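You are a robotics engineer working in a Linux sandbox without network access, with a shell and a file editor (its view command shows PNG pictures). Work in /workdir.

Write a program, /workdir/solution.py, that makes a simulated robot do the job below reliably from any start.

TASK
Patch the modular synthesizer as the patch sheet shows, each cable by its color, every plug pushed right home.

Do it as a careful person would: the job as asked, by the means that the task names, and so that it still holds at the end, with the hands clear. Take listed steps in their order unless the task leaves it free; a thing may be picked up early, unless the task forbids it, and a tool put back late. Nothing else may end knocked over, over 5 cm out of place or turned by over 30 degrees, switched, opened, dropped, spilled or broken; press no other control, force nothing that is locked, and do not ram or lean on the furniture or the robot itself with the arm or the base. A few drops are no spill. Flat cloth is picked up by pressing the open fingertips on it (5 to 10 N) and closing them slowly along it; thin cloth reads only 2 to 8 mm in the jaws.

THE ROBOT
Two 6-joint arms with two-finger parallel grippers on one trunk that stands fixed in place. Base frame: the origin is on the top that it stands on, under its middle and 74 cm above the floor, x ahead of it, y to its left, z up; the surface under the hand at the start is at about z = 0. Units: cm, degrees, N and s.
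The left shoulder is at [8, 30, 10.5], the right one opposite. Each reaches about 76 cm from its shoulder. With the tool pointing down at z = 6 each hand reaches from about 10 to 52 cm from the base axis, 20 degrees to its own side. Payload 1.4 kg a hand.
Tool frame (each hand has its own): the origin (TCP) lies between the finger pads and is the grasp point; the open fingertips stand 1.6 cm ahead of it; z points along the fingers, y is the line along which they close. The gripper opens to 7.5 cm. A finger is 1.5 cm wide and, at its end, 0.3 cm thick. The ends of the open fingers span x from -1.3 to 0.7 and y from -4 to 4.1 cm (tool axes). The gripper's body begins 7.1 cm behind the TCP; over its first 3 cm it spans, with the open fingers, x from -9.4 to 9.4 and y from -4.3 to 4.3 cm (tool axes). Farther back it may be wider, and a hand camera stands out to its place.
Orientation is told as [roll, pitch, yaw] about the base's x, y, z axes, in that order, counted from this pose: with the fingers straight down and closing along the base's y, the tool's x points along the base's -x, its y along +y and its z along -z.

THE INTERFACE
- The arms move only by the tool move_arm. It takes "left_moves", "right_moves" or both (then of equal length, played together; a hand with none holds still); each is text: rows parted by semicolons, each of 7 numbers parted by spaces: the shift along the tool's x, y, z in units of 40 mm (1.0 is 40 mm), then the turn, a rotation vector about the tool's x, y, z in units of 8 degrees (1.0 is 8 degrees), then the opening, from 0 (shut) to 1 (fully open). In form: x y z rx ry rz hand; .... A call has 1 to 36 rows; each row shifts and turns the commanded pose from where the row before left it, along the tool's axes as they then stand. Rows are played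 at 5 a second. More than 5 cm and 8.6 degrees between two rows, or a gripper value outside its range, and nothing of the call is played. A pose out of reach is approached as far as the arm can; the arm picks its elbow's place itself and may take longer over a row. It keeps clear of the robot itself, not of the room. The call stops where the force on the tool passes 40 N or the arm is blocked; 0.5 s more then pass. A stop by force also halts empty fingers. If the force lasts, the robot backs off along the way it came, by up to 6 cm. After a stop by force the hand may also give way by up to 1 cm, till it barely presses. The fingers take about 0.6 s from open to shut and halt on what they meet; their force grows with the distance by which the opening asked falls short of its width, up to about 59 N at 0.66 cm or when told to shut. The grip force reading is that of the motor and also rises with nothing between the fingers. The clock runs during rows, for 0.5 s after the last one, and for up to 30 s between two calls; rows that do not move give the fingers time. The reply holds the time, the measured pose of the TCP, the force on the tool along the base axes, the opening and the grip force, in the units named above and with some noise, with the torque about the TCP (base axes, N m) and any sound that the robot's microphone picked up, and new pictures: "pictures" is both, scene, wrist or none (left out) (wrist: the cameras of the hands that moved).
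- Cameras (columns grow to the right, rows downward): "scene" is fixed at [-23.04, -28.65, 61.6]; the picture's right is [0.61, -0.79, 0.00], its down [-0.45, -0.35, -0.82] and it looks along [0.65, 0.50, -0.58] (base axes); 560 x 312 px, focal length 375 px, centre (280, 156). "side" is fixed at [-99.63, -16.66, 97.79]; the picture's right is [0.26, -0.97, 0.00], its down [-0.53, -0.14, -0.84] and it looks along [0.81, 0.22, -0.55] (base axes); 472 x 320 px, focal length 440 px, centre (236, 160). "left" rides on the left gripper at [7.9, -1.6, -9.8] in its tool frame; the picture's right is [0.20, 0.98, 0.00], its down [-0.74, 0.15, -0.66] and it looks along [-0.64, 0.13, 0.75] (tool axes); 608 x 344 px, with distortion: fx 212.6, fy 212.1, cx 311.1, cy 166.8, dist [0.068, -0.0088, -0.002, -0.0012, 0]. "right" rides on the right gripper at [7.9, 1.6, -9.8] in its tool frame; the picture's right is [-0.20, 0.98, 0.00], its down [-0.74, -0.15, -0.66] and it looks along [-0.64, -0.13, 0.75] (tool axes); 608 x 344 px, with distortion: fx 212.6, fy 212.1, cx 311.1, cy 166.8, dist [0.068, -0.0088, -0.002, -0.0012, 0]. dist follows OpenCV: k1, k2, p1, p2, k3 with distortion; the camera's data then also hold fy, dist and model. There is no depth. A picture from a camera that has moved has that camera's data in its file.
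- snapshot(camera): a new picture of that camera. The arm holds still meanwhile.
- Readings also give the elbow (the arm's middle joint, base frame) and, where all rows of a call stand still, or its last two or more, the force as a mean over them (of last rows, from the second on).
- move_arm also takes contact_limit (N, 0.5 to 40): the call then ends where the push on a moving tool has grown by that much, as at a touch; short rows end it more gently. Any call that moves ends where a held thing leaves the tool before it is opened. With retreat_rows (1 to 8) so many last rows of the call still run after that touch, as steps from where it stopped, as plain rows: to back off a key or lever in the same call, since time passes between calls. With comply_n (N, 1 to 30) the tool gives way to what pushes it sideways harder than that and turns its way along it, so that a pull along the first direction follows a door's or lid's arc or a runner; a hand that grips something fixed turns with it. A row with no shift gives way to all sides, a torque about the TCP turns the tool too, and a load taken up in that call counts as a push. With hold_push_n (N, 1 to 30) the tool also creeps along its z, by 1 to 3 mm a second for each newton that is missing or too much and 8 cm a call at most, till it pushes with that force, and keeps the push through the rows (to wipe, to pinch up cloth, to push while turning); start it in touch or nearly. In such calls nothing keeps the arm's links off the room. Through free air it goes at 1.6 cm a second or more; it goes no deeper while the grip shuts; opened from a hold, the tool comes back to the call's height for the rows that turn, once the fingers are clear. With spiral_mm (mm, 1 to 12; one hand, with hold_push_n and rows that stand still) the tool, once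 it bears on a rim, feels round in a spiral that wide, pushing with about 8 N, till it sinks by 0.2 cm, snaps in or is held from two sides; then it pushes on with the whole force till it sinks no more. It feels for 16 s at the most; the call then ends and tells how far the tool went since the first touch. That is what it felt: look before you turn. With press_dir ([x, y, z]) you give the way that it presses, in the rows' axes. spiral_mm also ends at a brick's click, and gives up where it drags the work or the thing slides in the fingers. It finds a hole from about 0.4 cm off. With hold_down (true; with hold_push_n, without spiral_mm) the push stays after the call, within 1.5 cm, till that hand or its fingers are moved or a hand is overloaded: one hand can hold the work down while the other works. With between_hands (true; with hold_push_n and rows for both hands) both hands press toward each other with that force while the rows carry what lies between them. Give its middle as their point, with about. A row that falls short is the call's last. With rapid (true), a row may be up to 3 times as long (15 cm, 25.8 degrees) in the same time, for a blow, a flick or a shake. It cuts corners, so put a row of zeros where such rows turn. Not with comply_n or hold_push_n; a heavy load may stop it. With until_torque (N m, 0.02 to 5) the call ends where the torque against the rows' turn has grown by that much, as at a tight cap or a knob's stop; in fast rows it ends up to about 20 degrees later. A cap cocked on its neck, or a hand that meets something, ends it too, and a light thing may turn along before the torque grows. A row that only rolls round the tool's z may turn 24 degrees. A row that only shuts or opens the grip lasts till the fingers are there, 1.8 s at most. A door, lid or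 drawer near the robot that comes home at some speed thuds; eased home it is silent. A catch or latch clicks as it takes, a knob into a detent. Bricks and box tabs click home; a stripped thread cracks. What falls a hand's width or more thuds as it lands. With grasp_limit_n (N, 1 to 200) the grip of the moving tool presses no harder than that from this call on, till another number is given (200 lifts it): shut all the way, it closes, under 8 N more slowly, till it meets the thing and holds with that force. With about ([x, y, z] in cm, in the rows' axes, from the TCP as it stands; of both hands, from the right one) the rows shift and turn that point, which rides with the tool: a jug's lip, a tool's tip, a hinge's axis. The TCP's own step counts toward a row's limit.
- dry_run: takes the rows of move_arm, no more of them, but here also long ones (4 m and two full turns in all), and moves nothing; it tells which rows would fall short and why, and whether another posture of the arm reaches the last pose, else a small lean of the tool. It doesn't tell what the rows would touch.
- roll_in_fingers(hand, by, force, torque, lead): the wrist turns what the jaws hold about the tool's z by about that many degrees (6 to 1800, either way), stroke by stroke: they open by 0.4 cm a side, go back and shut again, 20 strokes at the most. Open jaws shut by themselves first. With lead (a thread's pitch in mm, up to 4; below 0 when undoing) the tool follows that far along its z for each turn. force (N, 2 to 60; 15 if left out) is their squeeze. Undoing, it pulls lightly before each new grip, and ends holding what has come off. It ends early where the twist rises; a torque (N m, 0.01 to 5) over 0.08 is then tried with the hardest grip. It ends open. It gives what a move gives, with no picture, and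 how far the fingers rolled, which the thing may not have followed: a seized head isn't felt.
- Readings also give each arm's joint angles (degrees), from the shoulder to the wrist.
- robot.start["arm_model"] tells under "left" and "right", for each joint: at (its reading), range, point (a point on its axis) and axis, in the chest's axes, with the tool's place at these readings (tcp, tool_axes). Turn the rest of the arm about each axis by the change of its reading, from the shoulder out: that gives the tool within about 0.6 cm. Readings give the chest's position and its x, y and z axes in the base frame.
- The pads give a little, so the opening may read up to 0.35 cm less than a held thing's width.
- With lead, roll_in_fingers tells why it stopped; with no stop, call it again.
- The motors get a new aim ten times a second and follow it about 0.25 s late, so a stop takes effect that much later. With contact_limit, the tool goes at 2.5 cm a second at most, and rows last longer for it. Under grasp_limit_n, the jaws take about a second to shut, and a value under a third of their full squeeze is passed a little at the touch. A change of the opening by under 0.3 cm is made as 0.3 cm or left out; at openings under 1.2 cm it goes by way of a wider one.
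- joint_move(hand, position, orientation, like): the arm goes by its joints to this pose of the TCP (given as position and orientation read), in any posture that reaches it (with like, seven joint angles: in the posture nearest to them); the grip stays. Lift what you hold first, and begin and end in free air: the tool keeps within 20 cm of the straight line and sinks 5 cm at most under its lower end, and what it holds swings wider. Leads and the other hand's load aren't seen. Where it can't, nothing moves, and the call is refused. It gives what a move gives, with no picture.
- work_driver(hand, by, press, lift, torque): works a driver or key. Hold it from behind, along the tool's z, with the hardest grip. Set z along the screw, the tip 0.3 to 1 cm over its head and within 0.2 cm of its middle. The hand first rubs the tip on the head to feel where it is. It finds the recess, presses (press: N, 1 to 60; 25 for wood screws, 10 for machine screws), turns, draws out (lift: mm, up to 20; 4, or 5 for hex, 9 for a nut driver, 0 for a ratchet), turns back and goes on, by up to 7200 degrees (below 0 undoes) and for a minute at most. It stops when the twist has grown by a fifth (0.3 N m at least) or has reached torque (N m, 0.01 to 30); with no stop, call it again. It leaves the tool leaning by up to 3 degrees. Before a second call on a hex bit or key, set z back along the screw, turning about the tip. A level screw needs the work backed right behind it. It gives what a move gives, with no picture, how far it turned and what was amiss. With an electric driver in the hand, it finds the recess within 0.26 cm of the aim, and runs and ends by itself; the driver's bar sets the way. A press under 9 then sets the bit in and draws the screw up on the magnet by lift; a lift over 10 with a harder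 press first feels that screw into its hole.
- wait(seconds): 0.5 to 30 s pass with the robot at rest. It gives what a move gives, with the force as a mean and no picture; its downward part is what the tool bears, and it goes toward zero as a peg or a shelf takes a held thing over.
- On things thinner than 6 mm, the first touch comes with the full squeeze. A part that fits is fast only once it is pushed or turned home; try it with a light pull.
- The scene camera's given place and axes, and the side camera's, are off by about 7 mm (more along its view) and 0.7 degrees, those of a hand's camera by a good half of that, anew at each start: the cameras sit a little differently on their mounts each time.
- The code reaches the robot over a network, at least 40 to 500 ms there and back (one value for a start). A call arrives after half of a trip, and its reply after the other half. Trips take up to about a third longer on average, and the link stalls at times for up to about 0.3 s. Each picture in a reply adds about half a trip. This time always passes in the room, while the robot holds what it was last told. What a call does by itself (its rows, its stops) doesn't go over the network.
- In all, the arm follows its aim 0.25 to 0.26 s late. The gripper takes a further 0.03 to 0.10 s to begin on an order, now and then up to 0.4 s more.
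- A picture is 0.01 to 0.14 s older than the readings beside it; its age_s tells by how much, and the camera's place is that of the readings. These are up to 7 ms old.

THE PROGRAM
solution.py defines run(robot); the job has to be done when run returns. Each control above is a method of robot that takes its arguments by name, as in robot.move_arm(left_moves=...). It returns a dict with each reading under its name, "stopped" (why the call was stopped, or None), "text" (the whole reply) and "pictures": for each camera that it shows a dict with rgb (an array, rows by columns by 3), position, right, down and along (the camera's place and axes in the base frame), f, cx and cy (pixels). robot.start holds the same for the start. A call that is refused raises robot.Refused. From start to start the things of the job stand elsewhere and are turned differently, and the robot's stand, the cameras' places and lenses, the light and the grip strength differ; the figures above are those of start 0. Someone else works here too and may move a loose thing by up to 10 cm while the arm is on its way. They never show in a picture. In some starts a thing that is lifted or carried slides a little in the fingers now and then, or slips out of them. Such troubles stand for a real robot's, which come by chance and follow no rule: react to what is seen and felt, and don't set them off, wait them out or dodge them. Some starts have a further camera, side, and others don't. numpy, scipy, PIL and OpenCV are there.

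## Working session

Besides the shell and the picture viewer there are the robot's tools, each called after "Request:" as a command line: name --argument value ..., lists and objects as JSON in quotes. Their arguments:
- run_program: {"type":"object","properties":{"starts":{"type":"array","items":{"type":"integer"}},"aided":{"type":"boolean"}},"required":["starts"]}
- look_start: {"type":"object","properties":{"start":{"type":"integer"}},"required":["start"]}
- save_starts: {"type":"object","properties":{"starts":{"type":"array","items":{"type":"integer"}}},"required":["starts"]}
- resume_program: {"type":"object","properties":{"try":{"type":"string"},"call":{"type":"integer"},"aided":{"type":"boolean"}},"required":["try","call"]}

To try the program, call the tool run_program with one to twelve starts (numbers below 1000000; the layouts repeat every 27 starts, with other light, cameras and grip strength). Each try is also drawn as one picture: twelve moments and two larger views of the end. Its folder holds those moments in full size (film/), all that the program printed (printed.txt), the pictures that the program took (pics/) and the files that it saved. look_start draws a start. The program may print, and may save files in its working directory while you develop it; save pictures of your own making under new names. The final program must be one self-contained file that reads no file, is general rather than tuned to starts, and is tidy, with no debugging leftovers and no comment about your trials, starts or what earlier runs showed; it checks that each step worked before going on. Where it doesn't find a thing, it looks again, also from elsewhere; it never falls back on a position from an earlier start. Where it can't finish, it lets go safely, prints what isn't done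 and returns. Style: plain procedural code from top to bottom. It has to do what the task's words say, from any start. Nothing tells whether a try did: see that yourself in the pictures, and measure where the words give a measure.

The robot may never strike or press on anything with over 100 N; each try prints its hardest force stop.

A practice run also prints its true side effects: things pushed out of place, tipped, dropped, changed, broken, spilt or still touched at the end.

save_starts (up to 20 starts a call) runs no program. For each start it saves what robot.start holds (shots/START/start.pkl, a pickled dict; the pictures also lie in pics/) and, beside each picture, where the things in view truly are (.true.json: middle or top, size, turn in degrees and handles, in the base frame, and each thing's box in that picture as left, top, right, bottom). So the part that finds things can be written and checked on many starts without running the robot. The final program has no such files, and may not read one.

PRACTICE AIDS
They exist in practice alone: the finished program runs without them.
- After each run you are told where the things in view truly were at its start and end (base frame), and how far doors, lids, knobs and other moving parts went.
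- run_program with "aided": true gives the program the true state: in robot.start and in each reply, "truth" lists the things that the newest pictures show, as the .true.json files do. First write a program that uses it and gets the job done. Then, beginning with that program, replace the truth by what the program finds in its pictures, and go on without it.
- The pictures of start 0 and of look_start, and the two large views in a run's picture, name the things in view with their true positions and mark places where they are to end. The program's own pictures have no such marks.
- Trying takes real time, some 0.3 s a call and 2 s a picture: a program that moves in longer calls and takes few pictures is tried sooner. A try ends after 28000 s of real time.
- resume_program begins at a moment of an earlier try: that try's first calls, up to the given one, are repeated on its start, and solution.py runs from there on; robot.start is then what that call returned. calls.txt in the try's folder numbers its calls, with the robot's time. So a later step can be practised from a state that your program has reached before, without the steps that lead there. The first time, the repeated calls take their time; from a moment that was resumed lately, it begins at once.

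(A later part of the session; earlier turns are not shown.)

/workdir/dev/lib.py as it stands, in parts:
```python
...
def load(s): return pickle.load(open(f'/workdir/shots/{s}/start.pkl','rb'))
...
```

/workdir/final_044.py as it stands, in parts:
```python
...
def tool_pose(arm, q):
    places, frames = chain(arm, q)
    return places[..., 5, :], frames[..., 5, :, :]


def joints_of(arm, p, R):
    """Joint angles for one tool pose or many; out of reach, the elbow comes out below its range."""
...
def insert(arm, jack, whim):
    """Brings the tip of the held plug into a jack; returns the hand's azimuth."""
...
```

```bash
cd /workdir; cat src/h_look.py | head -120; cat src/j_plan.py
```

```text
# ---------------------------------------------------------------- looking

def finger_shapes(width, sign):
    """Convex pieces of a finger, by their corners in tool axes."""
    return [np.array([(x, sign * (width / 2 + y), z)
                      for z, rear, thick in pair for x in (FINGER_FRONT, rear) for y in (0, thick)])
            for pair in zip(FINGER, FINGER[1:] + ((-6.9, -5.5, 2.4),))]


def uncovered(view, shapes):
    """Where in a view none of some convex shapes is."""
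    free = np.ones(view["grey"].shape, np.uint8)
    for shape in shapes:
        cv2.fillConvexPoly(free, cv2.convexHull(np.round(project(view, shape)).astype(np.int32)), 0)
    return cv2.erode(free, np.ones((3, 3), np.uint8))


def snapshot(name):
    return view_of(name, world.robot.snapshot(camera=name)["pictures"][name])


def in_tool(arm, view):
    """A hand camera's view in the tool's axes, free where the hand itself is not."""
    view = dict(view, p=arm.mount[0], R=arm.mount[1])
    palm = np.column_stack(grid((-4, 1.2), np.linspace(-4.7, 4.7, 7), (-6.0, -8.5)))
    return dict(view, free=uncovered(view, [palm, *finger_shapes(arm.width, 1), *finger_shapes(arm.width, -1)]))


def hand_view(arm):
    """What the hand's camera shows now, from where the filter believes it to be."""
    picture = world.reply["pictures"].get(arm.name)
    return dict(in_tool(arm, view_of(arm.name, picture) if picture else snapshot(arm.name)), **hand_camera(arm))


def see(arm):
    """The hand camera's view; where it shows the panel, the calibration is brought up to date with it."""
    view = hand_view(arm)
    fitted = register(view, world.panel, (0.5, 1.0) if arm.calibrated else (3, 5))
    if fitted is None:
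        return view
    along = fitted["marks"][0][:, 0]
    if not arm.calibrated and min(-along.min(), along.max()) < 1.6 * MODULE_WIDTH:
        return view  # the modules look alike, so at first only a match of both outer ones counts
    learn_from(arm, fitted)
    arm.calibrated = True
    return dict(fitted, **hand_camera(arm))


def find_panel(view):
    """The best matches of the panel all over the table: how good each is, and its x, y and yaw."""
    matches, apart = [], []
    for yaw in np.arange(-165, -14, 1.5):
        plane = level_plane(45, -8, yaw)
        scores = pattern_scores(view, plane, 35, 0.5)
        for row, column in np.argwhere(scores >= np.maximum(cv2.dilate(scores, np.ones((9, 9))), 0.7 * scores.max())):
            matches.append((scores[row, column], np.r_[on_plane(plane, np.array([column, row]) / 2 - 35)[:2], yaw]))
    for score, place in sorted(matches, key=lambda match: -match[0])[:200]:
        if all(length((place - known) * [1, 1, 0.3]) > 3 for _, known in apart):
            apart.append((score, place))
    return apart[:5]


def panel_near(view, place):
    """The panel's x, y and yaw, near a guess at them, as a fixed camera has it; or None."""
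    fitted = register(view, level_plane(*place), (1.5, 2.5))
    if fitted is None:
        return None
    uv, pixels = fitted["marks"]
    return least_squares(lambda guess: (project(view, on_plane(level_plane(*guess), uv)) - pixels).ravel(), place).x


def track_panel():
    """Follows the synthesizer with a fixed camera, in case it has been moved."""
    view = snapshot(world.overseer)
    place = panel_near(view, world.overseen)
    if place is None:
        score, guess = find_panel(view)[0]
        if score > 1.3 * best_shift(view, level_plane(*world.overseen), 2, 0.5)[0]:
            place = panel_near(view, guess)
    if place is not None and length((place - world.overseen) * [1, 1, 0.3]) > 0.6:
        set_state(world.state + np.pad(place - world.overseen, (0, len(world.state) - 3)))
        world.doubt[:3, :3] += np.diag([0.3, 0.3, 0.8]) ** 2
        world.overseen = place


def sighting(arm, spot, distance, azimuth, elevation, spin, past=17):
    """Postures, and the camera's places, from which it sees a spot past the fingertips, at an angle to the fingers."""
    sight = pointing(azimuth, 90 - elevation, spin)
    R = sight @ about_axis(1, past)
    place = spot - sight[..., 2] * np.asarray(distance)[..., None]
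    return joints_of(arm, place - R @ arm.mount[0], R), place


def free_postures(arm, q, rods):
    """The indices of those postures that are well within the joints' ranges and well clear of everything."""
    fit = np.flatnonzero(joint_room(q) > 8)
    return fit[clearance(arm, q[fit], arm.width, rods) > 3]


def unseen_share(arm, q, spots):
    """For each posture, the share of some spots that the hand's camera doesn't have well within its picture."""
    view, (p, R) = in_tool(arm, arm.first_view), tool_pose(arm, q)
    inner = cv2.erode(view["free"], np.ones((31, 31), np.uint8), borderValue=0)
    return 1 - sample(inner, project(view, (spots - p[:, None]) @ R)).mean(1)


def look_at(arms, spots, distances, elevations, earlier=(), facing=()):
    """A view of one spot or several by the first of some arms that can take one.

    If it can be done, it is from another side than the earlier views, and faces one of some azimuths.
    """
    spots = np.atleast_2d(spots)
    spot, (step, angles) = spots.mean(0), (30, [17]) if len(spots) == 1 else (15, [13, 17, 21])
    around = range(0, 360, step)
    distance, elevation, swerve, spin, past = grid(distances, elevations, around, around, angles)
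    for arm in arms:
        q, places = sighting(arm, spot, distance, azimuth_of(spot - arm.base) + swerve, elevation, spin, past)
        fit = free_postures(arm, q, standing_rods())
        if len(fit):
            break
# ---------------------------------------------------------------- choosing grasps and insertions
# A grasp's slant is the angle between fingers and plug. The tool leans by as much when the plug stands in a jack.

PINCH = np.array([-0.35, 0, 0.6])  # where the plug's axis passes between the pads, in tool axes
LEAD = 0.5  # from there on to the middle of the plug's body
FLAT_SLANT = 56  # the least with which a plug can be taken that lies flat on the table
USEFUL_SLANTS = (12, 20, 28, 36, 44, 50, FLAT_SLANT, 61)
STEEP_SLANTS = tuple(range(70, 131, 10))  # a plug so held has to be set down and taken anew
WRONG_SLANTS = tuple(range(-140, 0, 10))  # a plug so held can only be moved
LAG_LIMIT = np.array([8.8, 8.6, 8.8, 11.8, 11.8, 11.8])  # degrees; a joint that trails more counts as blocked
FIRM = 30.0  # N
NARROW_GAP = 1.8
GRAZE = 1.0  # by so much the open fingers may be too wide for the room beside a plug


def held_at(slant):
    way = about_axis(1, slant)[..., 2]
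    return np.concatenate([PINCH + LEAD * way, way], -1)


def slant_of(held):
    return math.degrees(math.atan2(held[3], held[5]))


def lead_of(held):
    return (held[:3] - PINCH) @ held[3:]


def pivot_of(held):
    """The point of the tool about which a held plug turns between the pads."""
    return held[:3] - lead_of(held) * held[3:]


def grasp_axes(plug, slant, spin):
    way = plug[3:]
    level = unit(np.cross(UP, way) + 1e-6)
    return np.column_stack([np.cross(level, way), level, way]) @ about_axis(2, spin) @ about_axis(1, -np.asarray(slant))


def lowest_finger(p, R, gap, part=slice(None)):
    fingers = hand_balls(1, gap)[0][part]
    return (p[..., 2:] + R[..., 2, :] @ fingers[:, :3].T - fingers[:, 3]).min(-1)


def grasp_place(plug, R, gap, aside):
    """Where the tool has a plug between its pads, and how far the floor makes it stay short of that."""
    p = plug[:3] - plug[3:] * LEAD - R @ PINCH + aside * R[..., 1]
    short = np.maximum(floor_under(plug[:3]) - lowest_finger(p, R, gap), 0)
    return p + UP * short[..., None], short


def plug_rod(plug):
    return plug[:3] + plug[3:] * 1.2, plug[:3] - plug[3:] * 1.6, PLUG_RADIUS


def grasps(arm, plug, loose, gap, skew, aside):
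    """The ways in which an arm can take a plug from among loose ones, each with its cost.

    With a skew the fingers turn the plug as they close; set aside, they fit in beside something and push it off that.
    """
    slant, spin = grid(USEFUL_SLANTS + STEEP_SLANTS + WRONG_SLANTS, np.arange(0, 360, 7.5))
    gap, R, floor = gap + abs(skew) / 30, about_axis(2, skew) @ grasp_axes(plug, slant, spin), floor_under(plug[:3])
    p, short = grasp_place(plug, R, gap, aside)
    q, gate = joints_of(arm, p, R), joints_of(arm, p + 5 * way_out(R), R)
    room = np.minimum(joint_room(q), joint_room(gate) + 2)
    rolled = np.degrees(np.arcsin(np.abs(R[:, 2, 1]))) * (plug[2] - floor < 2.2)
    fit = np.flatnonzero((room > 2.5) & (short < 1.1) & (rolled < 24) & (R[:, 2, 2] < -0.3) & (foot_distance(p) > 11))
    cost = 0.2 * np.maximum(10 - room, 0) + 5 * short + 25 * np.maximum(short - 0.6, 0)
    cost += 0.05 * rolled + 0.01 * np.abs(q[:, 4])
    cost += 0.1 * abs(skew) + 3 * abs(aside) + 4 * np.maximum(16 - foot_distance(p), 0)
    q, gate, rods = q[fit], gate[fit], standing_rods()
    clear = np.minimum(clearance(arm, q, gap - GRAZE, rods, floor), clearance(arm, gate, gap, rods) - 0.5)
    cost[fit] += np.interp(clear, (-0.6, 0, 0.1, 1), (45, 30, 3.6, 0))
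    cost[fit] += 6 * np.clip(-clearance(arm, q, gap, cord_rods(), floor), 0, 1.5)
    beside = clearance(arm, q, gap, rods + [plug_rod(near) for near in loose], floor)
    cost[fit] += np.interp(beside, (-0.7, -0.3, 0.4), (16, 3, 0))
    return [SimpleNamespace(arm=arm, plug=plug, slant=slant[i], R=R[i], gap=gap, aside=aside, cost=cost[i])
            for i in fit[clear > -0.6]]


def upright_pose(held, tip, azimuth):
    """Tool poses that stand the held plug upright with its tip at a place."""
    way = held[3:]
    side = unit([0, 1, 0] - way * way[1])
    R = pointing(azimuth, 0) @ np.array([np.cross(side, way), side, way])
    return tip - R @ (held[:3] + TIP * way), R


def strength(arm, q, point):
    """With how many newtons the arm can push down at a point."""
    return (LAG_LIMIT * STIFFNESS / (np.abs(joint_torques(arm, q, point, -UP)) + 1e-6)).min(-1)


def pushing_slant(arm, jack, azimuths):
    """For each azimuth, the slant at which a plug is best pushed home, and the force that is to be had there."""
    slants, rods, forces = np.array([14, 19, 24, 29, 34, 40]), standing_rods(jack), []
    for slant in slants:
        place = jack_place(jack)
        deep, high = (joints_of(arm, *upright_pose(held_at(slant), place + UP * up, azimuths)) for up in (-PIN, 2))
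        fit = (joint_room(deep) > 5) & (joint_room(high) > 2) & (clearance(arm, deep, 2.6, rods) > 0.2)
        forces.append(np.minimum(strength(arm, deep, place), FIRM + 0.01 * slant) * fit)
    return slants[np.argmax(forces, 0)], np.max(forces, 0)


def insertions(arm, held, jack):
    """The azimuths from which an arm can put the held plug into a jack, and their costs, the best first."""
    place, rods = jack_place(jack), standing_rods(jack)
    facing = azimuth_of(world.panel[1][:, 1])
    azimuth = facing + np.arange(-80, 81, 8)
    p, R = upright_pose(held, place - UP * PIN / 2, azimuth)
    q, gate = joints_of(arm, p, R), joints_of(arm, p + UP * 5, R)
    room = np.minimum(joint_room(q), joint_room(gate) + 2)
    clear = np.minimum(clearance(arm, q, 2.6, rods), clearance(arm, gate, 1.2, rods) - 0.5)
    force = pushing_slant(arm, jack, azimuth)[1]
    sight = place + (p + UP + R @ arm.mount[0] - place)[:, None] * np.linspace(0.1, 0.9, 17)[:, None]
    hidden = sum(rod_distance(sight, a, b + UP * 2).min(1) < 1.1 for a, b, _ in rods)
    cost = (4 * np.maximum(1 - clear, 0) + 0.2 * np.maximum(10 - room, 0) + 0.5 * np.maximum(FIRM - force, 0)
            + 1.5 * hidden + 0.025 * np.abs(q[:, 4]) + 0.02 * np.abs(azimuth - facing))
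    order = [i for i in np.argsort(cost) if room[i] > 3 and clear[i] > 0.2 and force[i] > 17]
    return azimuth[order], cost[order]


def insertion_costs(arm, jack):
    """What it costs an arm to insert a plug that it holds at each slant that will do."""
    costs = {slant: insertions(arm, held_at(slant), jack)[1] for slant in USEFUL_SLANTS}
    costs = {slant: cost[0] + 0.05 * abs(slant - 30) + 0.2 * max(slant - FLAT_SLANT, 0)
             for slant, cost in costs.items() if len(cost)}
    if FLAT_SLANT in costs:
        costs |= {slant: costs[FLAT_SLANT] + 3 + 0.001 * (slant - 80) ** 2 for slant in STEEP_SLANTS}
    return costs
```

```bash
cd /workdir; cat > dev/campose.py <<'E'
import json,glob,sys,os,numpy as np
run,a,b=sys.argv[1],int(sys.argv[2]),int(sys.argv[3])
for f in sorted(glob.glob(f'runs/{run}/pics/*.json')):
    n=os.path.basename(f); k=int(n.split('_')[0]); name=n.split('_')[1].split('.')[0]
    if not a<=k<=b or name not in('left','right') or 'true' in n: continue
    d=json.load(open(f)); s=1 if name=='right' else -1
    C=np.array([d['right'],d['down'],d['along']]).T
    M=np.array([[-0.2*s,0.98,0],[-0.74,-0.15*s,-0.66],[-0.64,-0.13*s,0.75]]).T
    R=C@np.linalg.inv(M); p=np.array(d['position'])-R@[7.9,1.6*s,-9.8]
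    print(k,name,p.round(1),'z',R[:,2].round(2),'x',R[:,0].round(2))
E
python3 dev/campose.py 044_start124 255 400; awk '{print $1,$4}' runs/044_start124/calls.txt | sed -n '255,280p' | tr '\n' ';'; sed -n '495,517p;555,570p' runs/042_start97/notes.txt | cut -c1-220
```

```text
260 right [ 28.8 -18.4  13.9] z [ 0.13  0.06 -0.99] x [-0.99  0.02 -0.12]
261 right [ 29.6 -18.5   8.2] z [-0.08  0.4  -0.91] x [-0.46 -0.83 -0.31]
262 right [ 26.6 -18.5   6.2] z [-0.37  0.22 -0.9 ] x [-0.84  0.32  0.43]
263 right [ 26.4 -18.1   3.7] z [-0.36  0.21 -0.91] x [-0.85  0.32  0.43]
265 right [ 26.  -18.1   1.4] z [-0.38  0.21 -0.9 ] x [-0.84  0.33  0.44]
268 left [ 24.6 -13.1  25. ] z [-0.12 -0.89 -0.44] x [ 0.95  0.04 -0.31]
272 right [ 50.6 -21.8  13.9] z [ 0.9   0.21 -0.39] x [-0.39 -0.07 -0.92]
273 right [ 50.6 -20.9  11.6] z [ 0.91  0.21 -0.37] x [-0.38 -0.05 -0.93]
275 right [ 50.6 -21.   10. ] z [ 0.89  0.21 -0.4 ] x [-0.41 -0.06 -0.91]
276 right [ 50.7 -22.   10.2] z [ 0.9   0.21 -0.38] x [-0.38 -0.06 -0.92]
281 right [ 51.  -21.7  10. ] z [ 0.91  0.22 -0.37] x [-0.37 -0.07 -0.93]
282 right [ 51.  -21.8  10.7] z [ 0.91  0.22 -0.37] x [-0.37 -0.06 -0.93]
286 right [ 51.2 -21.6  10. ] z [ 0.91  0.21 -0.37] x [-0.37 -0.07 -0.93]
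287 right [ 50.6 -22.1  10.8] z [ 0.91  0.19 -0.36] x [-0.37 -0.04 -0.93]
290 right [ 50.6 -21.8   9.3] z [ 0.9   0.2  -0.39] x [-0.39 -0.05 -0.92]
304 right [ 59.1 -49.   12.6] z [ 0.59 -0.22 -0.78] x [ 0.26  0.96 -0.07]
305 right [ 56.  -50.1  11.7] z [ 0.7  -0.25 -0.67] x [-0.63  0.26 -0.74]
306 right [ 62.  -50.6   7. ] z [ 0.43 -0.15 -0.89] x [-0.4  -0.92 -0.03]
307 right [ 64.1 -51.1   7.3] z [ 0.48 -0.17 -0.86] x [-0.41 -0.91 -0.04]
312 right [ 60.9 -42.8  11.3] z [ 0.31 -0.5  -0.81] x [ 0.01 -0.84  0.54]
313 right [ 56.6 -47.7  11.9] z [ 0.67 -0.39 -0.64] x [-0.74 -0.2  -0.64]
314 right [ 62.3 -50.1   8.5] z [ 0.28 -0.5  -0.82] x [-0.25 -0.86  0.44]
320 right [ 61.4 -42.5  12.3] z [ 0.32 -0.51 -0.8 ] x [ 0.   -0.84  0.55]
321 right [ 60.1 -49.7   9. ] z [ 0.52 -0.34 -0.79] x [-0.86 -0.15 -0.49]
322 right [ 60.8 -49.9   9.2] z [ 0.5  -0.53 -0.69] x [-0.4   0.57 -0.72]
323 right [ 64.6 -51.9   7.1] z [ 0.34 -0.5  -0.8 ] x [-0.07 -0.86  0.52]
328 right [ 61.1 -42.6  13. ] z [ 0.33 -0.51 -0.79] x [-0.01 -0.84  0.55]
329 right [ 59.3 -49.1   9.5] z [ 0.66 -0.39 -0.64] x [-0.75 -0.19 -0.64]
330 right [ 59.5 -50.8   8. ] z [ 0.54  0.16 -0.83] x [-0.25 -0.91 -0.33]
331 right [ 61.4 -51.9   5.5] z [ 0.54  0.17 -0.83] x [-0.24 -0.91 -0.33]
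333 right [ 62.7 -52.4   4.6] z [ 0.56  0.16 -0.81] x [-0.25 -0.91 -0.34]
338 right [ 57.1 -50.6  16.4] z [ 0.53 -0.09 -0.84] x [-0.71 -0.6  -0.37]
339 right [ 61.2 -49.    9.1] z [ 0.67 -0.38 -0.64] x [-0.74 -0.21 -0.64]
340 right [ 64.7 -52.5   7. ] z [ 0.7  -0.02 -0.72] x [-0.71 -0.19 -0.68]
341 right [ 67.1 -52.6   5.1] z [ 0.72 -0.06 -0.69] x [-0.7  -0.14 -0.7 ]
346 right [ 60.  -45.8  14.1] z [ 0.47 -0.4  -0.79] x [-0.8  -0.58 -0.17]
347 right [ 59.6 -48.9   8.9] z [ 0.66 -0.38 -0.65] x [-0.75 -0.2  -0.63]
348 right [ 59.5 -51.2  10.7] z [ 0.58  0.22 -0.79] x [-0.28 -0.86 -0.43]
349 right [ 62.1 -50.8   7.7] z [ 0.43 -0.15 -0.89] x [-0.41 -0.91 -0.03]
354 right [ 59.9 -46.   13.3] z [ 0.46 -0.4  -0.79] x [-0.8  -0.58 -0.16]
355 right [ 61.3 -49.2   9.4] z [ 0.67 -0.38 -0.64] x [-0.74 -0.2  -0.64]
356 right [ 62.4 -52.1   7.5] z [ 0.7   0.09 -0.71] x [-0.71 -0.13 -0.7 ]
357 right [ 63.  -51.5   5. ] z [ 0.7   0.06 -0.71] x [-0.71 -0.09 -0.7 ]
360 right [ 63.4 -51.4   3. ] z [ 0.7   0.05 -0.71] x [-0.71 -0.08 -0.7 ]
365 right [ 60.1 -45.9  13. ] z [ 0.45 -0.4  -0.8 ] x [-0.81 -0.57 -0.16]
366 right [ 59.4 -56.5  10.5] z [ 0.72  0.09 -0.69] x [-0.69 -0.12 -0.72]
367 right [ 62.2 -50.3  15.8] z [ 0.57 -0.2  -0.8 ] x [-0.43 -0.9  -0.07]
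370 right [ 61.6 -53.   14.2] z [ 0.6  -0.2  -0.78] x [-0.45 -0.89 -0.11]
371 right [ 59.1 -57.2  12.2] z [ 0.77 -0.09 -0.63] x [-0.58 -0.55 -0.61]
372 right [ 64.1 -56.5   6.5] z [ 0.39 -0.48 -0.79] x [-0.22 -0.87  0.44]
373 right [ 66.2 -60.4   5.8] z [ 0.5  -0.43 -0.75] x [-0.12 -0.89  0.44]
378 right [ 61.2 -54.8  14.3] z [ 0.6  -0.21 -0.77] x [-0.47 -0.88 -0.12]
379 right [ 57.8 -49.   10.5] z [ 0.67  0.35 -0.65] x [-0.13 -0.82 -0.56]
380 right [ 61.2 -47.1  11.3] z [ 0.56 -0.31 -0.77] x [-0.84 -0.2  -0.52]
381 right [ 58.3 -46.7  13.4] z [ 0.55 -0.16 -0.82] x [-0.4  -0.92 -0.07]
382 right [ 54.5 -52.   10.6] z [ 0.64  0.36 -0.68] x [-0.16 -0.81 -0.57]
384 right [ 58.  -45.1  15.4] z [ 0.53 -0.03 -0.85] x [-0.64 -0.67 -0.37]
385 right [ 57.5 -48.4  10. ] z [ 0.67  0.35 -0.66] x [-0.14 -0.81 -0.57]
386 right [ 61.4 -47.9   9.2] z [ 0.67 -0.37 -0.65] x [-0.75 -0.21 -0.63]
387 right [ 63.8 -48.9   8.7] z [ 0.36 -0.6  -0.72] x [-0.06  0.76 -0.65]
392 right [ 57.8 -48.4  13.5] z [ 0.45 -0.24 -0.86] x [-0.15  0.93 -0.33]
393 right [ 51.5 -51.3   9.4] z [ 0.59  0.54 -0.6 ] x [0.39 0.46 0.8 ]
395 right [ 59.1 -63.5  11. ] z [ 0.81  0.17 -0.56] x [ 0.04 -0.97 -0.23]
396 right [ 63.1 -59.8  10.1] z [ 0.71  0.11 -0.69] x [ 0.   -0.99 -0.15]
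398 right [ 61.3 -57.7   6.9] z [ 0.32 -0.76 -0.58] x [ 0.83  0.52 -0.21]
400 right [ 58.9 -55.5  11.7] z [ 0.65 -0.37 -0.66] x [0.66 0.7  0.27]
255 move_arm;256 move_arm;257 move_arm;258 move_arm;259 snapshot;260 snapshot;261 move_arm;262 move_arm;263 move_arm;264 move_arm;265 move_arm;266 move_arm;267 move_arm;268 snapshot;269 move_arm;270 move_arm;271 move_arm;272 move_arm;273 move_arm;274 move_arm;275 snapshot;276 joint_move;277 move_arm;278 move_arm;279 move_arm;280 move_arm;[299 t806] panel_near [view- [ 48.57 -16.71 -46.04]] -> [ 48.59 -16.71 -46.08] [ 0.02  0.   -0.04]
[300 t806] find_plugs [[view-] blue] -> [[[ 65.97 -52.38   0.59  -0.42  -0.91   0.02] 0.84] [[ 62.56 -50.8    0.62  -0.45  -0.89  -0.04] 0.82]]
[301 t814]    see right - [0. 0. 0.] 0.00
[301 t814] find_plugs [[view-] blue] -> [[[ 61.95 -51.45   0.61  -0.37  -0.93  -0.03] 0.99] [[ 65.41 -53.     0.64  -0.33  -0.94  -0.08] 0.97]]
[302 t817]    see right - [0. 0. 0.] 0.00
[302 t817] find_plugs [[view- view-] blue] -> [[[ 61.91 -51.45   0.72  -0.36  -0.93  -0.04] 0.97] [[ 65.4  -53.01   0.7   -0.35  -0.94  -0.04] 0.95]]
[302 t817] refit_plug [view- blue [ 61.91 -51.45   0.72  -0.36  -0.93  -0.04] [ 0.48 -0.21 -0.85]] -> [[ 61.88 -51.44   0.7   -0.37  -0.93  -0.05] 1.06]
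[302 t817] refit_plug [view- blue [ 61.91 -51.45   0.72  -0.36  -0.93  -0.04] [ 0.81 -0.31 -0.5 ]] -> [[ 61.91 -51.47   0.73  -0.35  -0.94  -0.03] 0.94]
[302 t817] refit_plug [view- blue [ 65.4  -53.01   0.7   -0.35  -0.94  -0.04] [ 0.58 -0.26 -0.77]] -> [[ 65.38 -53.02   0.69  -0.36  -0.93  -0.05] 1.02]
[302 t817] refit_plug [view- blue [ 65.4  -53.01   0.7   -0.35  -0.94  -0.04] [ 0.84 -0.33 -0.43]] -> [[ 65.4  -53.04   0.72  -0.35  -0.94  -0.03] 0.94]
[302 t817] locate [blue] -> [[ 61.91 -51.45   0.6   -0.4   -0.92   0.  ] [ 65.4  -53.01   0.6   -0.38  -0.93   0.  ]] [([63.2, -51.0, 0.6], -24.0, 90), ([66.7, -52.6, 0.6], -24.0, 90)]
[302 t817] find_plugs [[view- view-] red] -> []
[302 t817] find_plugs [[view- view-] yellow] -> []
[302 t817] find_plugs [[view- view-] green] -> []
[302 t817] find_plugs [[view- view-] white] -> []
[302 t817] choose_grasp [[[ 61.91 -51.45   0.6   -0.4   -0.92   0.  ] [ 65.4  -53.01   0.6   -0.38  -0.93   0.  ]] blue dict 0.00] -> <right s90 t23 c5.0 [ 61.91 -51.45   0.6   -0.4   -0.92   0.  ]>
[303 t822]    see right - [0. 0. 0.] 0.00
[303 t822] refit_plug [view- blue [ 61.91 -51.45   0.6   -0.4   -0.92   0.  ] [0. 0. 1.]] -> [[ 62.48 -51.48   0.6   -0.41  -0.91   0.  ] 0.82]
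[303 t822] refit_plug [view- blue [ 62.5  -50.07   0.6   -0.4   -0.92   0.  ] [0. 0. 1.]] -> [[ 62.5  -51.47   0.6   -0.43  -0.91   0.  ] 0.78]
[303 t822] refit_plug [view- blue [ 61.31 -52.83   0.6   -0.4   -0.92   0.  ] [0. 0. 1.]] -> [[ 62.51 -51.48   0.6   -0.42  -0.91   0.  ] 0.76]
[304 t822] STOP stopped in row 9 (right hand): the force on the tool passed its limit at 40 N (the readings are from after the stop); the commanded pose is now the measured one []
[304 t825] take [<right s90 t23 c5.0 [ 61.91 -51.45   0.6   -0.4   -0.92   0.  ]> blue] RAISED the arm was stopped
[304 t825] plug_in [blue [out 4]] RAISED the arm was stopped
[322 t860] locate [blue] -> [[ 64.53 -54.41   1.38   0.13  -0.96  -0.23]] [([61.4, -51.1, 9.7], -42.0, 113), ([66.8, -54.6, 0.6], -18.0, 90)]
[322 t860] find_plugs [[view+ view-] red] -> []
[322 t860] find_plugs [[view+ view-] yellow] -> []
[322 t860] find_plugs [[view+ view-] green] -> []
[322 t860] find_plugs [[view+ view-] white] -> []
[322 t860] choose_grasp [[[ 64.53 -54.41   1.38   0.13  -0.96  -0.23]] blue dict 1.20] -> <right s44 t35 c1.4 [ 64.53 -54.41   1.38   0.13  -0.96  -0.23]>
[323 t860] heard thud
[323 t865]    see right - [0. 0. 0.] 0.00
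[323 t865] refit_plug [view- blue [ 64.53 -54.41   1.38   0.13  -0.96  -0.23] [ 0.34  0.05 -0.94]] -> [[ 65.54 -55.08   1.72  -0.11  -0.94  -0.31] 0.74]
[323 t865] refit_plug [view- blue [ 64.32 -52.96   1.73   0.13  -0.96  -0.23] [ 0.34  0.05 -0.94]] -> [[ 65.42 -55.01   2.03  -0.11  -0.94  -0.31] 0.63]
[323 t865] refit_plug [view- blue [ 64.73 -55.86   1.04   0.13  -0.96  -0.23] [ 0.34  0.05 -0.94]] -> [[ 65.68 -55.07   1.43  -0.12  -0.94  -0.31] 0.77]
[323 t865] take [<right s44 t35 c1.4 [ 64.53 -54.41   1.38   0.13  -0.96  -0.23]> blue] RAISED a pose is out of reach
[323 t865] plug_in [blue [out 4]] RAISED a pose is out of reach
[326 t867] STOP stopped in row 10 (right hand): the force on the tool passed its limit at 40 N (the readings are from after the stop); the commanded pose is now the measured one []
[326 t870] back_off [right [out 4]] -> None
[326 t870] >> plug_in [blue [out 4]]
```

```bash
cd /workdir; python3 dev/campose.py 044_start131 655 770; ls runs/044_start131/film; wc -l runs/044_start131/calls.txt runs/044_start124/calls.txt
```

```text
655 left [43.6 30.6 13.9] z [ 0.5  -0.33 -0.8 ] x [-0.26 -0.94  0.24]
656 left [42.8 24.1 12.6] z [ 0.45  0.33 -0.83] x [-0.13 -0.9  -0.42]
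657 left [41.5 29.9 10.4] z [ 0.39 -0.78 -0.5 ] x [-0.85 -0.51  0.14]
658 left [47.  30.  12.2] z [ 0.25 -0.74 -0.63] x [ 0.21 -0.59  0.78]
660 right [16.6 -9.4 12.4] z [-0.13  0.14 -0.98] x [-0.73 -0.69  0.  ]
661 right [26.5 -9.7 13.6] z [ 0.13  0.47 -0.87] x [ 0.92 -0.39 -0.06]
662 right [26.2 -8.8 13.2] z [ 0.75 -0.19 -0.64] x [0.66 0.21 0.72]
663 right [ 23.8 -10.2  16.5] z [ 0.74  0.3  -0.61] x [ 0.16 -0.95 -0.27]
664 right [33.4 -8.3 19.9] z [ 0.07  0.38 -0.92] x [ 0.61 -0.75 -0.25]
665 right [17.2 24.4 13.3] z [-0.23  0.65 -0.73] x [-0.97 -0.08  0.24]
667 left [ 7.8 43.2  9.1] z [-0.4  -0.04 -0.92] x [ 0.7  -0.66 -0.27]
669 left [-7.7 33.1  6.3] z [-0.07 -0.78 -0.62] x [ 0.96 -0.22  0.19]
672 right [ -8.3 -17.5   7.8] z [-0.28 -0.12 -0.95] x [ 0.92  0.27 -0.29]
714 right [-8.3 -5.9 67. ] z [-0.54  0.68  0.49] x [ 0.12  0.63 -0.77]
764 right [-8.3 -5.8 66.9] z [-0.54  0.69  0.49] x [ 0.13  0.63 -0.77]
00_0s.png
01_91s.png
02_344s.png
03_579s.png
04_922s.png
05_1203s.png
06_1488s.png
07_1690s.png
08_1925s.png
09_1946s.png
10_1971s.png
11_1984s.png
  714 runs/044_start131/calls.txt
  578 runs/044_start124/calls.txt
 1292 total
```

```bash
cd /workdir; cat dev/t83.py; python3 - <<'E'
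import pickle,numpy as np
L=pickle.load(open('runs/042_start97/log.pkl','rb'))
print(type(L),len(L))
e=L[303]; print(type(e), e.keys() if isinstance(e,dict) else [type(x) for x in e])
E
sed -n 1,80p src/b_kin.py
```

```text
import pickle,sys,numpy as np
L=[e for e in pickle.load(open(f'/workdir/runs/{sys.argv[1]}/log.pkl','rb')) if e[0]=='call']
col,arm=sys.argv[2],sys.argv[3]
for rng in sys.argv[4:]:
    a,b=map(int,rng.split('-'))
    for n in range(a,b+1):
        e=L[n-1]; r=e[3]
        T=[(t['centre'],t['yaw'],t['tilt']) for t in r.get('truth',[]) if t['name']==col+' plug' and t['centre'][2]<6]
        print(n,e[1][:5],r.get(arm+'_position'),r.get(arm+'_orientation'),r.get(arm+'_grip_width'),r.get(arm+'_contact_force'),T)
    print()
<class 'list'> 750
<class 'tuple'> [<class 'str'>, <class 'str'>, <class 'dict'>, <class 'dict'>]
# ---------------------------------------------------------------- kinematics
# Joints: base yaw, shoulder, elbow, wrist pitch, wrist side (0 is straight), roll.

JOINT_AXIS = (2, 1, 1, 1, 0, 2)
LINKS = np.array([[2, 0, 0], [0, 0, 26.4], [-6, 0, 24.5], [0, 0, 7.4], [0, 0, 0], [4.4, 0, 16.63]])
LINK_WEIGHT = np.array([0, 12, 9, 4.5, 4, 7.5])  # N
LINK_MIDDLE = np.array([[0, 0, 0], [0, 0, -13], [0, 0, -12], [-3, 0, -1], [0, 0, 3], [-3.5, 0, -9]])
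JOINT_LOW = np.array([-148, -55, 16, -88, -80, -118.0])
JOINT_HIGH = np.array([148, 110, 160, 88, 80, 118.0])
STIFFNESS = np.radians([80, 80, 80, 10, 10, 10])  # N m per degree


def chain(arm, q):
    """The end and the axes of each link, for one set of joint angles or many."""
    place, axes, places, frames = arm.base, arm.axes, [], []
    for j in range(6):
        axes = axes @ about_axis(JOINT_AXIS[j], q[..., j])
        place = place + axes @ LINKS[j]
        places.append(place)
        frames.append(axes)
    return np.stack(places, -2), np.stack(frames, -3)


def tool_pose(arm, q):
    places, frames = chain(arm, q)
    return places[..., 5, :], frames[..., 5, :, :]


def joints_of(arm, p, R):
    """Joint angles for one tool pose or many; out of reach, the elbow comes out below its range."""
    wrist = (p - R @ LINKS[5] - arm.base) @ arm.axes
    yaw = np.arctan2(wrist[..., 1], wrist[..., 0])
    local = about_axis(2, -np.degrees(yaw)) @ arm.axes.T @ R
    side = np.arcsin(np.clip(-local[..., 1, 2], -1, 1))
    pitch = np.arctan2(local[..., 0, 2], local[..., 2, 2]) % (2 * np.pi)
    roll = np.arctan2(local[..., 1, 0], local[..., 1, 1])
    out = length(wrist[..., :2]) - LINKS[0, 0] - LINKS[3, 2] * np.sin(pitch)
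    up = wrist[..., 2] - LINKS[3, 2] * np.cos(pitch)
    upper, fore = length(LINKS[1]), length(LINKS[2])
    bend = np.arccos(np.clip((out ** 2 + up ** 2 - upper ** 2 - fore ** 2) / (2 * upper * fore), -1, 1))
    shoulder = np.arctan2(out, up) - np.arctan2(fore * np.sin(bend), upper + fore * np.cos(bend))
    elbow = bend + math.atan2(-LINKS[2, 0], LINKS[2, 2])
    return np.degrees(np.stack([yaw, shoulder, elbow, pitch - shoulder - elbow, side, roll], -1))


def joint_room(q):
    return np.minimum(q - JOINT_LOW, JOINT_HIGH - q).min(-1)


def joint_lines(arm, q):
    """A point on each joint's axis, the axis, and the links' ends and frames."""
    places, frames = chain(arm, q)
    points = places - np.einsum("...jab,jb->...ja", frames, LINKS)
    axes = np.stack([frames[..., j, :, JOINT_AXIS[j]] for j in range(6)], -2)
    return points, axes, places, frames


def joint_torques(arm, q, point, force):
    """The joints' torques (N m) that exert a force at a point of the hand."""
    points, axes, _, _ = joint_lines(arm, q)
    return (np.cross(point[..., None, :] - points, force) * axes).sum(-1) / 100


def gravity_torques(arm, q):
    points, axes, places, frames = joint_lines(arm, q)
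    middles = places + np.einsum("jab,jb->ja", frames, LINK_MIDDLE)
    levers = np.array([LINK_WEIGHT[j:] @ (middles[j:] - points[j]) for j in range(6)])
    return (np.cross(levers, -UP) * axes).sum(-1) / 100


def pointing(azimuth, tilt, roll=0.0):
    """Tool axes with the fingers tilted from straight down towards an azimuth; roll 0 has the camera underneath."""
    return about_axis(2, azimuth) @ about_axis(1, -np.asarray(tilt)) @ TOOL_DOWN @ about_axis(2, roll)
```

View /workdir/runs/044_start131/film/08_1925s.png

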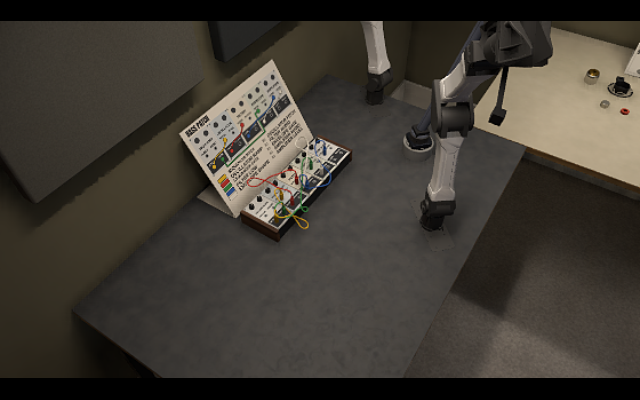

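View /workdir/runs/044_start131/pics/714_right.png

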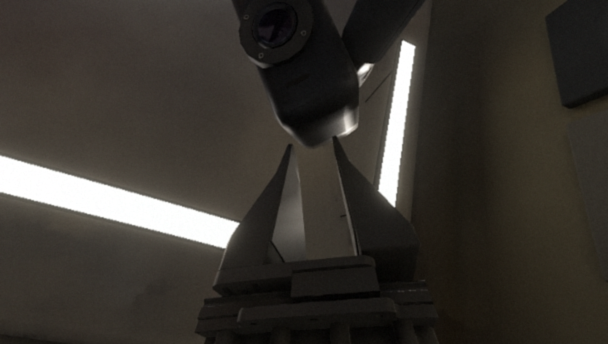

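```bash
cd /workdir; python3 - <<'E'
import pickle,numpy as np
L=[e for e in pickle.load(open('runs/042_start97/log.pkl','rb')) if e[0]=='call']
for n in list(range(301,309))+list(range(321,329)):
    e=L[n-1]; r=e[3]
    print(n,e[1][:5],r.get('right_position'),r.get('right_orientation'),r.get('right_contact_force'),r.get('right_joint angles'),r.get('heard'),(r.get('stopped') or '')[:50])
E
python3 - <<'E'
from PIL import Image
import glob
fs=['runs/044_start131/pics/%s.png'%n for n in ('636_side','672_right','669_left','665_right','677_scene','657_left')]
fs=['/workdir/'+f for f in fs]
W=Image.new('RGB',(1824,688))
for i,f in enumerate(fs): W.paste(Image.open(f).convert('RGB'),(608*(i%3),344*(i//3)))
W.save('/tmp/m131.png')
E
```

```text
301 move_ [62.95, -45.25, 12.16] [-45.2, 9.5, 57.8] [-6.5, -0.4, -2.4] [-4.1, 44.5, 0.0, 60.6, 35.4, 115.9, -75.3] None 
302 move_ [57.55, -48.33, 11.88] [-34.1, -39.3, 16.4] [0.1, 0.3, -0.7] [-14.0, 28.5, 0.0, 83.3, 19.2, 102.6, -23.6] None 
303 move_ [61.92, -50.94, 7.54] [-26.8, -2.0, 66.5] [1.1, 0.4, 0.4] [-15.9, 58.6, 0.0, 34.1, 60.6, 91.7, -82.3] None 
304 move_ [62.2, -51.0, 3.34] [-23.5, 0.2, 65.4] [-0.8, 0.4, 1.5] [-15.3, 65.9, 0.0, 28.4, 62.4, 93.9, -81.5] None stopped in row 9 (right hand): the force on the to
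305 joint [62.55, -51.05, 3.3] [-24.1, 0.2, 65.4] [6.1, -1.0, 3.9] [-15.2, 67.0, 0.0, 26.5, 62.6, 94.0, -81.5] None 
306 move_ [63.01, -51.16, 4.57] [-26.1, -0.2, 65.4] [-7.0, 0.6, -1.6] [-15.2, 65.6, 0.0, 27.2, 61.3, 93.9, -81.5] None 
307 move_ [62.92, -51.14, 4.28] [-25.6, -0.1, 65.4] [2.3, 0.1, 0.6] [-15.2, 66.4, 0.0, 26.1, 62.2, 94.0, -81.5] None 
308 move_ [61.54, -50.4, 9.16] [-26.5, -0.5, 65.3] [-4.9, 1.2, -2.5] [-14.9, 59.8, 0.0, 28.1, 65.9, 93.9, -80.9] None 
321 move_ [62.44, -50.65, 13.41] [-38.3, -6.9, 65.5] [3.6, -1.0, 0.3] [-16.0, 44.5, 0.0, 51.7, 45.0, 89.9, -79.1] None 
322 move_ [60.83, -51.06, 12.22] [-34.0, -39.7, 15.2] [1.3, -0.7, 0.7] [-16.0, 37.9, 0.0, 67.8, 25.0, 101.8, -24.0] None 
323 move_ [64.28, -53.19, 7.43] [-22.2, 30.3, 83.2] [5.5, -0.9, 0.8] [-11.6, 66.4, 0.0, 28.3, 57.9, 115.7, -107.2] thud 
324 move_ [63.96, -53.11, 6.22] [-20.6, 30.1, 84.0] [0.6, -0.1, -2.1] [-11.6, 66.4, 0.0, 30.4, 57.2, 115.7, -107.2] None 
325 move_ [63.97, -53.11, 6.24] [-20.6, 30.1, 84.0] [-0.7, 0.7, -1.0] [-11.6, 66.4, 0.0, 30.4, 57.2, 115.7, -107.2] None 
326 move_ [60.63, -52.13, 5.03] [-8.9, 29.1, 89.6] [7.9, -1.3, 0.6] [-11.2, 65.9, 0.0, 30.9, 67.5, 116.3, -106.7] None stopped in row 10 (right hand): the force on the t
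327 snaps None None None None None 
328 joint [61.37, -52.3, 6.75] [-12.5, 29.7, 87.8] [1.6, -1.7, 1.2] [-11.2, 65.1, 0.0, 29.4, 66.6, 116.3, -106.7] None 
```

View /tmp/m131.png

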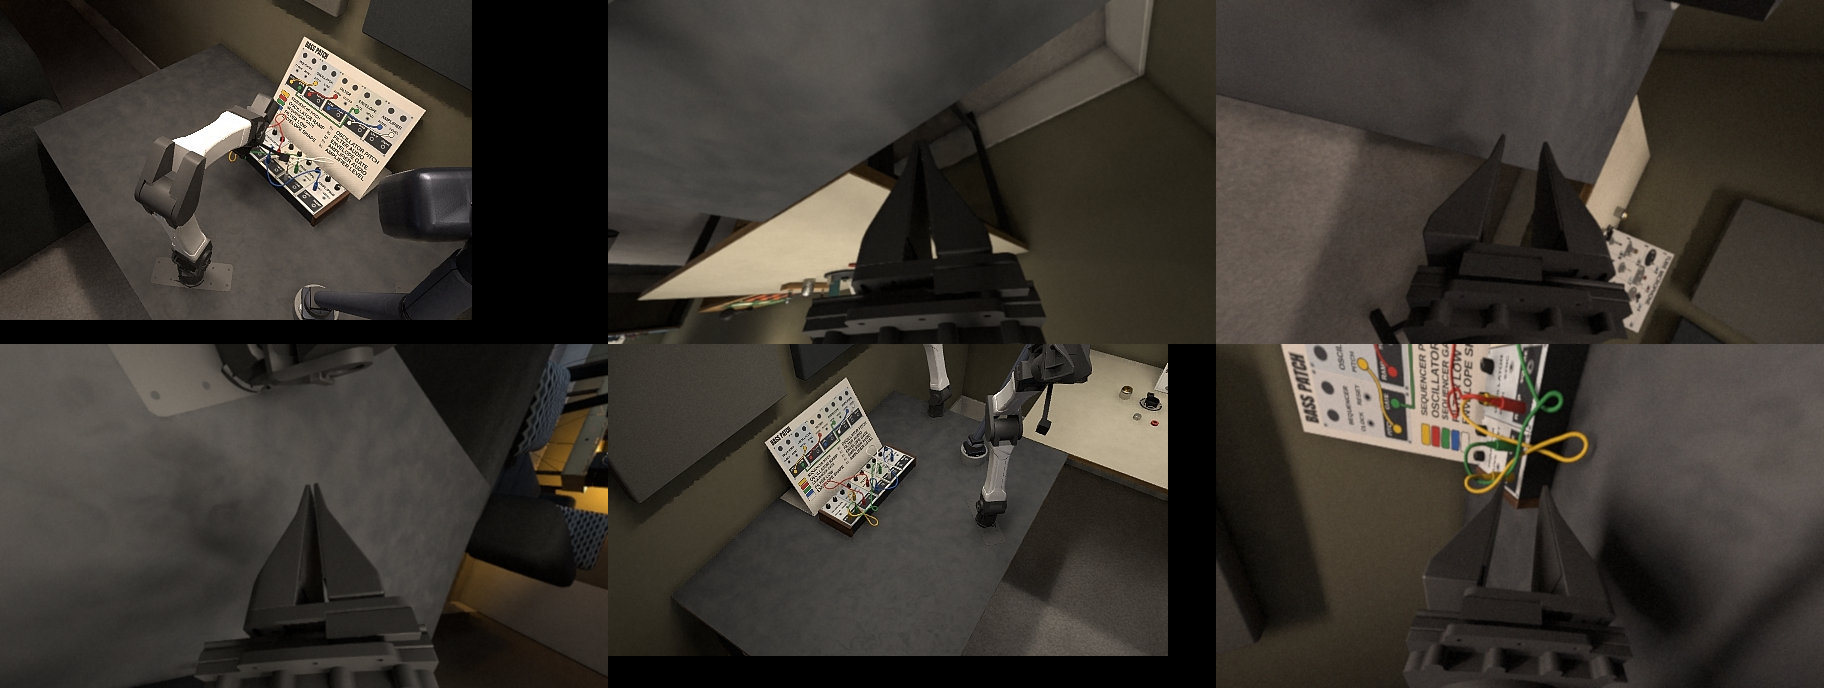

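```bash
cd /workdir; cat > dev/cmdq.py <<'E'
import pickle,sys,numpy as np
sys.path.insert(0,'/workdir')
import importlib.util
spec=importlib.util.spec_from_file_location('s','/workdir/final_044.py'); S=importlib.util.module_from_spec(spec); spec.loader.exec_module(S)
from scipy.spatial.transform import Rotation as Rot
from types import SimpleNamespace as NS
L=[e for e in pickle.load(open('runs/042_start97/log.pkl','rb')) if e[0]=='call']
def pose(r,pre='right_'): return np.array(r[pre+'position'],float),Rot.from_euler('xyz',r[pre+'orientation'],degrees=True).as_matrix()@S.TOOL_DOWN
# base from readings
r=L[302][3]; p,R=pose(r); ja=r['right_joint angles']; q=np.array([ja[0],ja[1],ja[3],ja[4],ja[5]-90,ja[6]])
arm=NS(base=np.zeros(3),axes=np.eye(3)); 
best=None
for s4 in(1,-1):
  for s5 in (1,-1):
    qq=q*[1,1,1,1,s4,s5]; pp,RR=S.tool_pose(arm,qq); e=np.abs(RR-R).max()
    if best is None or e<best[0]: best=(e,p-pp,s4,s5)
print(best); arm.base=best[1]
e=L[304]; p,R=np.array(e[2]['position']),Rot.from_euler('xyz',e[2]['orientation'],degrees=True).as_matrix()@S.TOOL_DOWN
for n in range(306,327):
    e=L[n-1]
    if 'right_moves' not in e[2]: continue
    for k,row in enumerate(e[2]['right_moves'].split(';')):
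        v=np.array(row.split(),float); p=p+R@v[:3]*4; R=R@Rot.from_rotvec(v[3:6]*8,degrees=True).as_matrix()
        if n in(306,307,308,324,326) or (n==323 and k>len(e[2]['right_moves'].split(';'))-8): print(n,k+1,p.round(1),S.joints_of(arm,p,R).round(1))
    print('   ->',n,e[3]['right_joint angles'],e[3]['right_position'])
print(L[325][3]['text'][:600])
E
python3 dev/cmdq.py; python3 - <<'E'
import pickle,glob,numpy as np
for f in sorted(glob.glob('/workdir/runs/042_start*/log.pkl')):
    L=[e for e in pickle.load(open(f,'rb')) if e[0]=='call']
    J=np.array([e[3][a+'_joint angles'] for e in L for a in('left','right') if a+'_joint angles' in e[3]])
    print(f[14:27],J[:,1].max(),J[:,3].min(),(J[:,3]<35).sum(),(J[:,3]<42).sum(),(J[:,1]>67).sum())
E
```

```text
(np.float64(0.0020920378016976993), array([  6.02727826, -29.97377681,  10.55661948]), 1, 1)
306 1 [ 62.8 -51.1   3.9] [-15.2  66.2  27.5  61.5   3.9 -81.4]
306 2 [ 62.8 -51.1   3.9] [-15.2  66.2  27.5  61.5   3.9 -81.4]
   -> 306 [-15.2, 65.6, 0.0, 27.2, 61.3, 93.9, -81.5] [63.01, -51.16, 4.57]
307 1 [ 62.8 -51.1   3.9] [-15.2  66.2  27.5  61.5   3.9 -81.4]
   -> 307 [-15.2, 66.4, 0.0, 26.1, 62.2, 94.0, -81.5] [62.92, -51.14, 4.28]
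308 1 [ 62.7 -50.6   5.3] [-14.9  64.2  28.2  62.2   3.8 -81.4]
308 2 [ 62.5 -50.2   6.7] [-14.5  62.3  28.9  63.    3.8 -81.4]
308 3 [ 62.1 -50.    7.6] [-14.4  60.9  29.5  63.8   3.8 -81.4]
308 4 [ 61.8 -49.8   8.5] [-14.3  59.7  29.7  64.8   3.8 -81.4]
308 5 [ 61.9 -49.8  10.5] [-14.3  58.6  27.8  66.    3.8 -81.4]
308 6 [ 61.4 -49.6  11.4] [-14.2  57.8  27.3  67.4   3.8 -79.9]
308 7 [ 61.4 -49.6  11.4] [-14.2  57.8  27.3  67.4   3.8 -79.9]
308 8 [ 61.4 -49.6  11.4] [-14.2  57.8  27.3  67.4   3.8 -79.9]
308 9 [ 61.5 -50.4   9.5] [-14.9  59.4  28.1  66.1   3.9 -81.1]
   -> 308 [-14.9, 59.8, 0.0, 28.1, 65.9, 93.9, -80.9] [61.54, -50.4, 9.16]
   -> 310 [-8.1, 51.4, 0.0, 37.4, 57.9, 109.7, -46.5] [60.74, -46.45, 13.45]
   -> 311 [-15.1, 40.6, 0.0, 69.8, 21.0, 101.6, -23.8] [61.73, -50.25, 9.14]
   -> 312 [-25.1, 51.8, 0.0, 48.5, 38.4, 69.9, -24.1] [62.52, -52.04, 7.98]
   -> 313 [-24.3, 52.2, 0.0, 53.3, 33.5, 69.4, -24.6] [62.86, -51.18, 5.47]
   -> 314 [-24.3, 52.7, 0.0, 57.4, 28.6, 70.5, -22.9] [62.87, -51.4, 3.31]
   -> 315 [-24.4, 52.9, 0.0, 57.6, 28.4, 70.6, -23.0] [62.79, -51.42, 2.93]
   -> 316 [-24.3, 52.9, 0.0, 57.6, 28.3, 70.7, -23.0] [62.85, -51.48, 2.97]
   -> 317 [-24.5, 52.9, 0.0, 57.3, 28.4, 70.6, -23.0] [62.88, -51.58, 3.19]
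   -> 318 [-24.5, 52.9, 0.0, 57.3, 28.4, 70.6, -23.0] [62.91, -51.57, 3.23]
   -> 319 [-25.0, 49.9, 0.0, 52.6, 36.7, 70.0, -23.4] [61.92, -51.6, 7.55]
   -> 321 [-16.0, 44.5, 0.0, 51.7, 45.0, 89.9, -79.1] [62.44, -50.65, 13.41]
   -> 322 [-16.0, 37.9, 0.0, 67.8, 25.0, 101.8, -24.0] [60.83, -51.06, 12.22]
323 13 [ 63.2 -53.    9.4] [-12.   60.8  33.9  53.9  23.6 -87.5]
323 14 [ 63.5 -53.    8.6] [-11.6  63.   32.   55.4  24.7 -94.4]
323 15 [ 63.9 -52.9   7.7] [ -11.3   65.1   30.2   56.8   25.9 -101.3]
323 16 [ 64.3 -52.7   6.7] [ -10.9   67.2   28.4   58.3   27.1 -108.3]
323 17 [ 64.3 -52.7   6.7] [ -10.9   67.2   28.4   58.3   27.1 -108.3]
323 18 [ 64.3 -52.7   6.7] [ -10.9   67.2   28.4   58.3   27.1 -108.3]
323 19 [ 64.4 -53.2   8.5] [ -11.5   65.    29.3   56.9   25.9 -107.1]
   -> 323 [-11.6, 66.4, 0.0, 28.3, 57.9, 115.7, -107.2] [64.28, -53.19, 7.43]
324 1 [ 64.4 -53.1   8. ] [ -11.5   65.6   28.9   57.2   25.8 -107.2]
324 2 [ 64.4 -53.1   8. ] [ -11.5   65.6   28.9   57.2   25.8 -107.2]
   -> 324 [-11.6, 66.4, 0.0, 30.4, 57.2, 115.7, -107.2] [63.96, -53.11, 6.22]
   -> 325 [-11.6, 66.4, 0.0, 30.4, 57.2, 115.7, -107.2] [63.97, -53.11, 6.24]
326 1 [ 64.2 -52.7   9.1] [ -11.2   64.1   29.5   58.1   25.7 -107.2]
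326 2 [ 64.  -52.2  10.2] [ -10.8   62.5   30.1   59.    25.7 -107.2]
326 3 [ 63.7 -52.1  11.1] [ -10.7   61.8   29.3   60.5   25.7 -107.2]
326 4 [ 63.3 -51.9  12. ] [ -10.6   61.2   28.2   62.3   25.7 -105.8]
326 5 [ 62.9 -52.1  13.2] [ -10.5   60.9   26.6   64.2   27.1 -105.8]
326 6 [ 62.8 -52.   11.5] [ -10.5   63.    25.4   65.4   27.1 -105.8]
326 7 [ 62.7 -51.9   9.9] [ -10.4   65.2   24.2   66.6   27.1 -105.8]
326 8 [ 62.7 -51.9   9.9] [ -10.4   65.2   24.2   66.6   27.1 -105.8]
326 9 [ 62.7 -51.9   9.9] [ -10.4   65.2   24.2   66.6   27.1 -105.8]
326 10 [ 62.9 -52.3  11.6] [ -11.1   63.1   24.9   65.4   25.9 -106.6]
   -> 326 [-11.2, 65.9, 0.0, 30.9, 67.5, 116.3, -106.7] [60.63, -52.13, 5.03]

042_start100/ 60.2 40.3 0 2 0
042_start83/l 49.7 43.5 0 0 0
042_start84/l 52.3 36.5 0 2 0
042_start86/l 48.8 37.0 0 2 0
042_start87/l 55.3 42.1 0 0 0
042_start88/l 55.6 27.0 1 1 0
042_start89/l 69.1 24.9 4 9 1
042_start90/l 60.2 30.9 2 4 0
042_start92/l 62.6 33.6 1 5 0
042_start93/l 46.1 36.4 0 1 0
042_start97/l 67.8 22.9 17 20 3
042_start99/l 41.2 49.8 0 0 0
```

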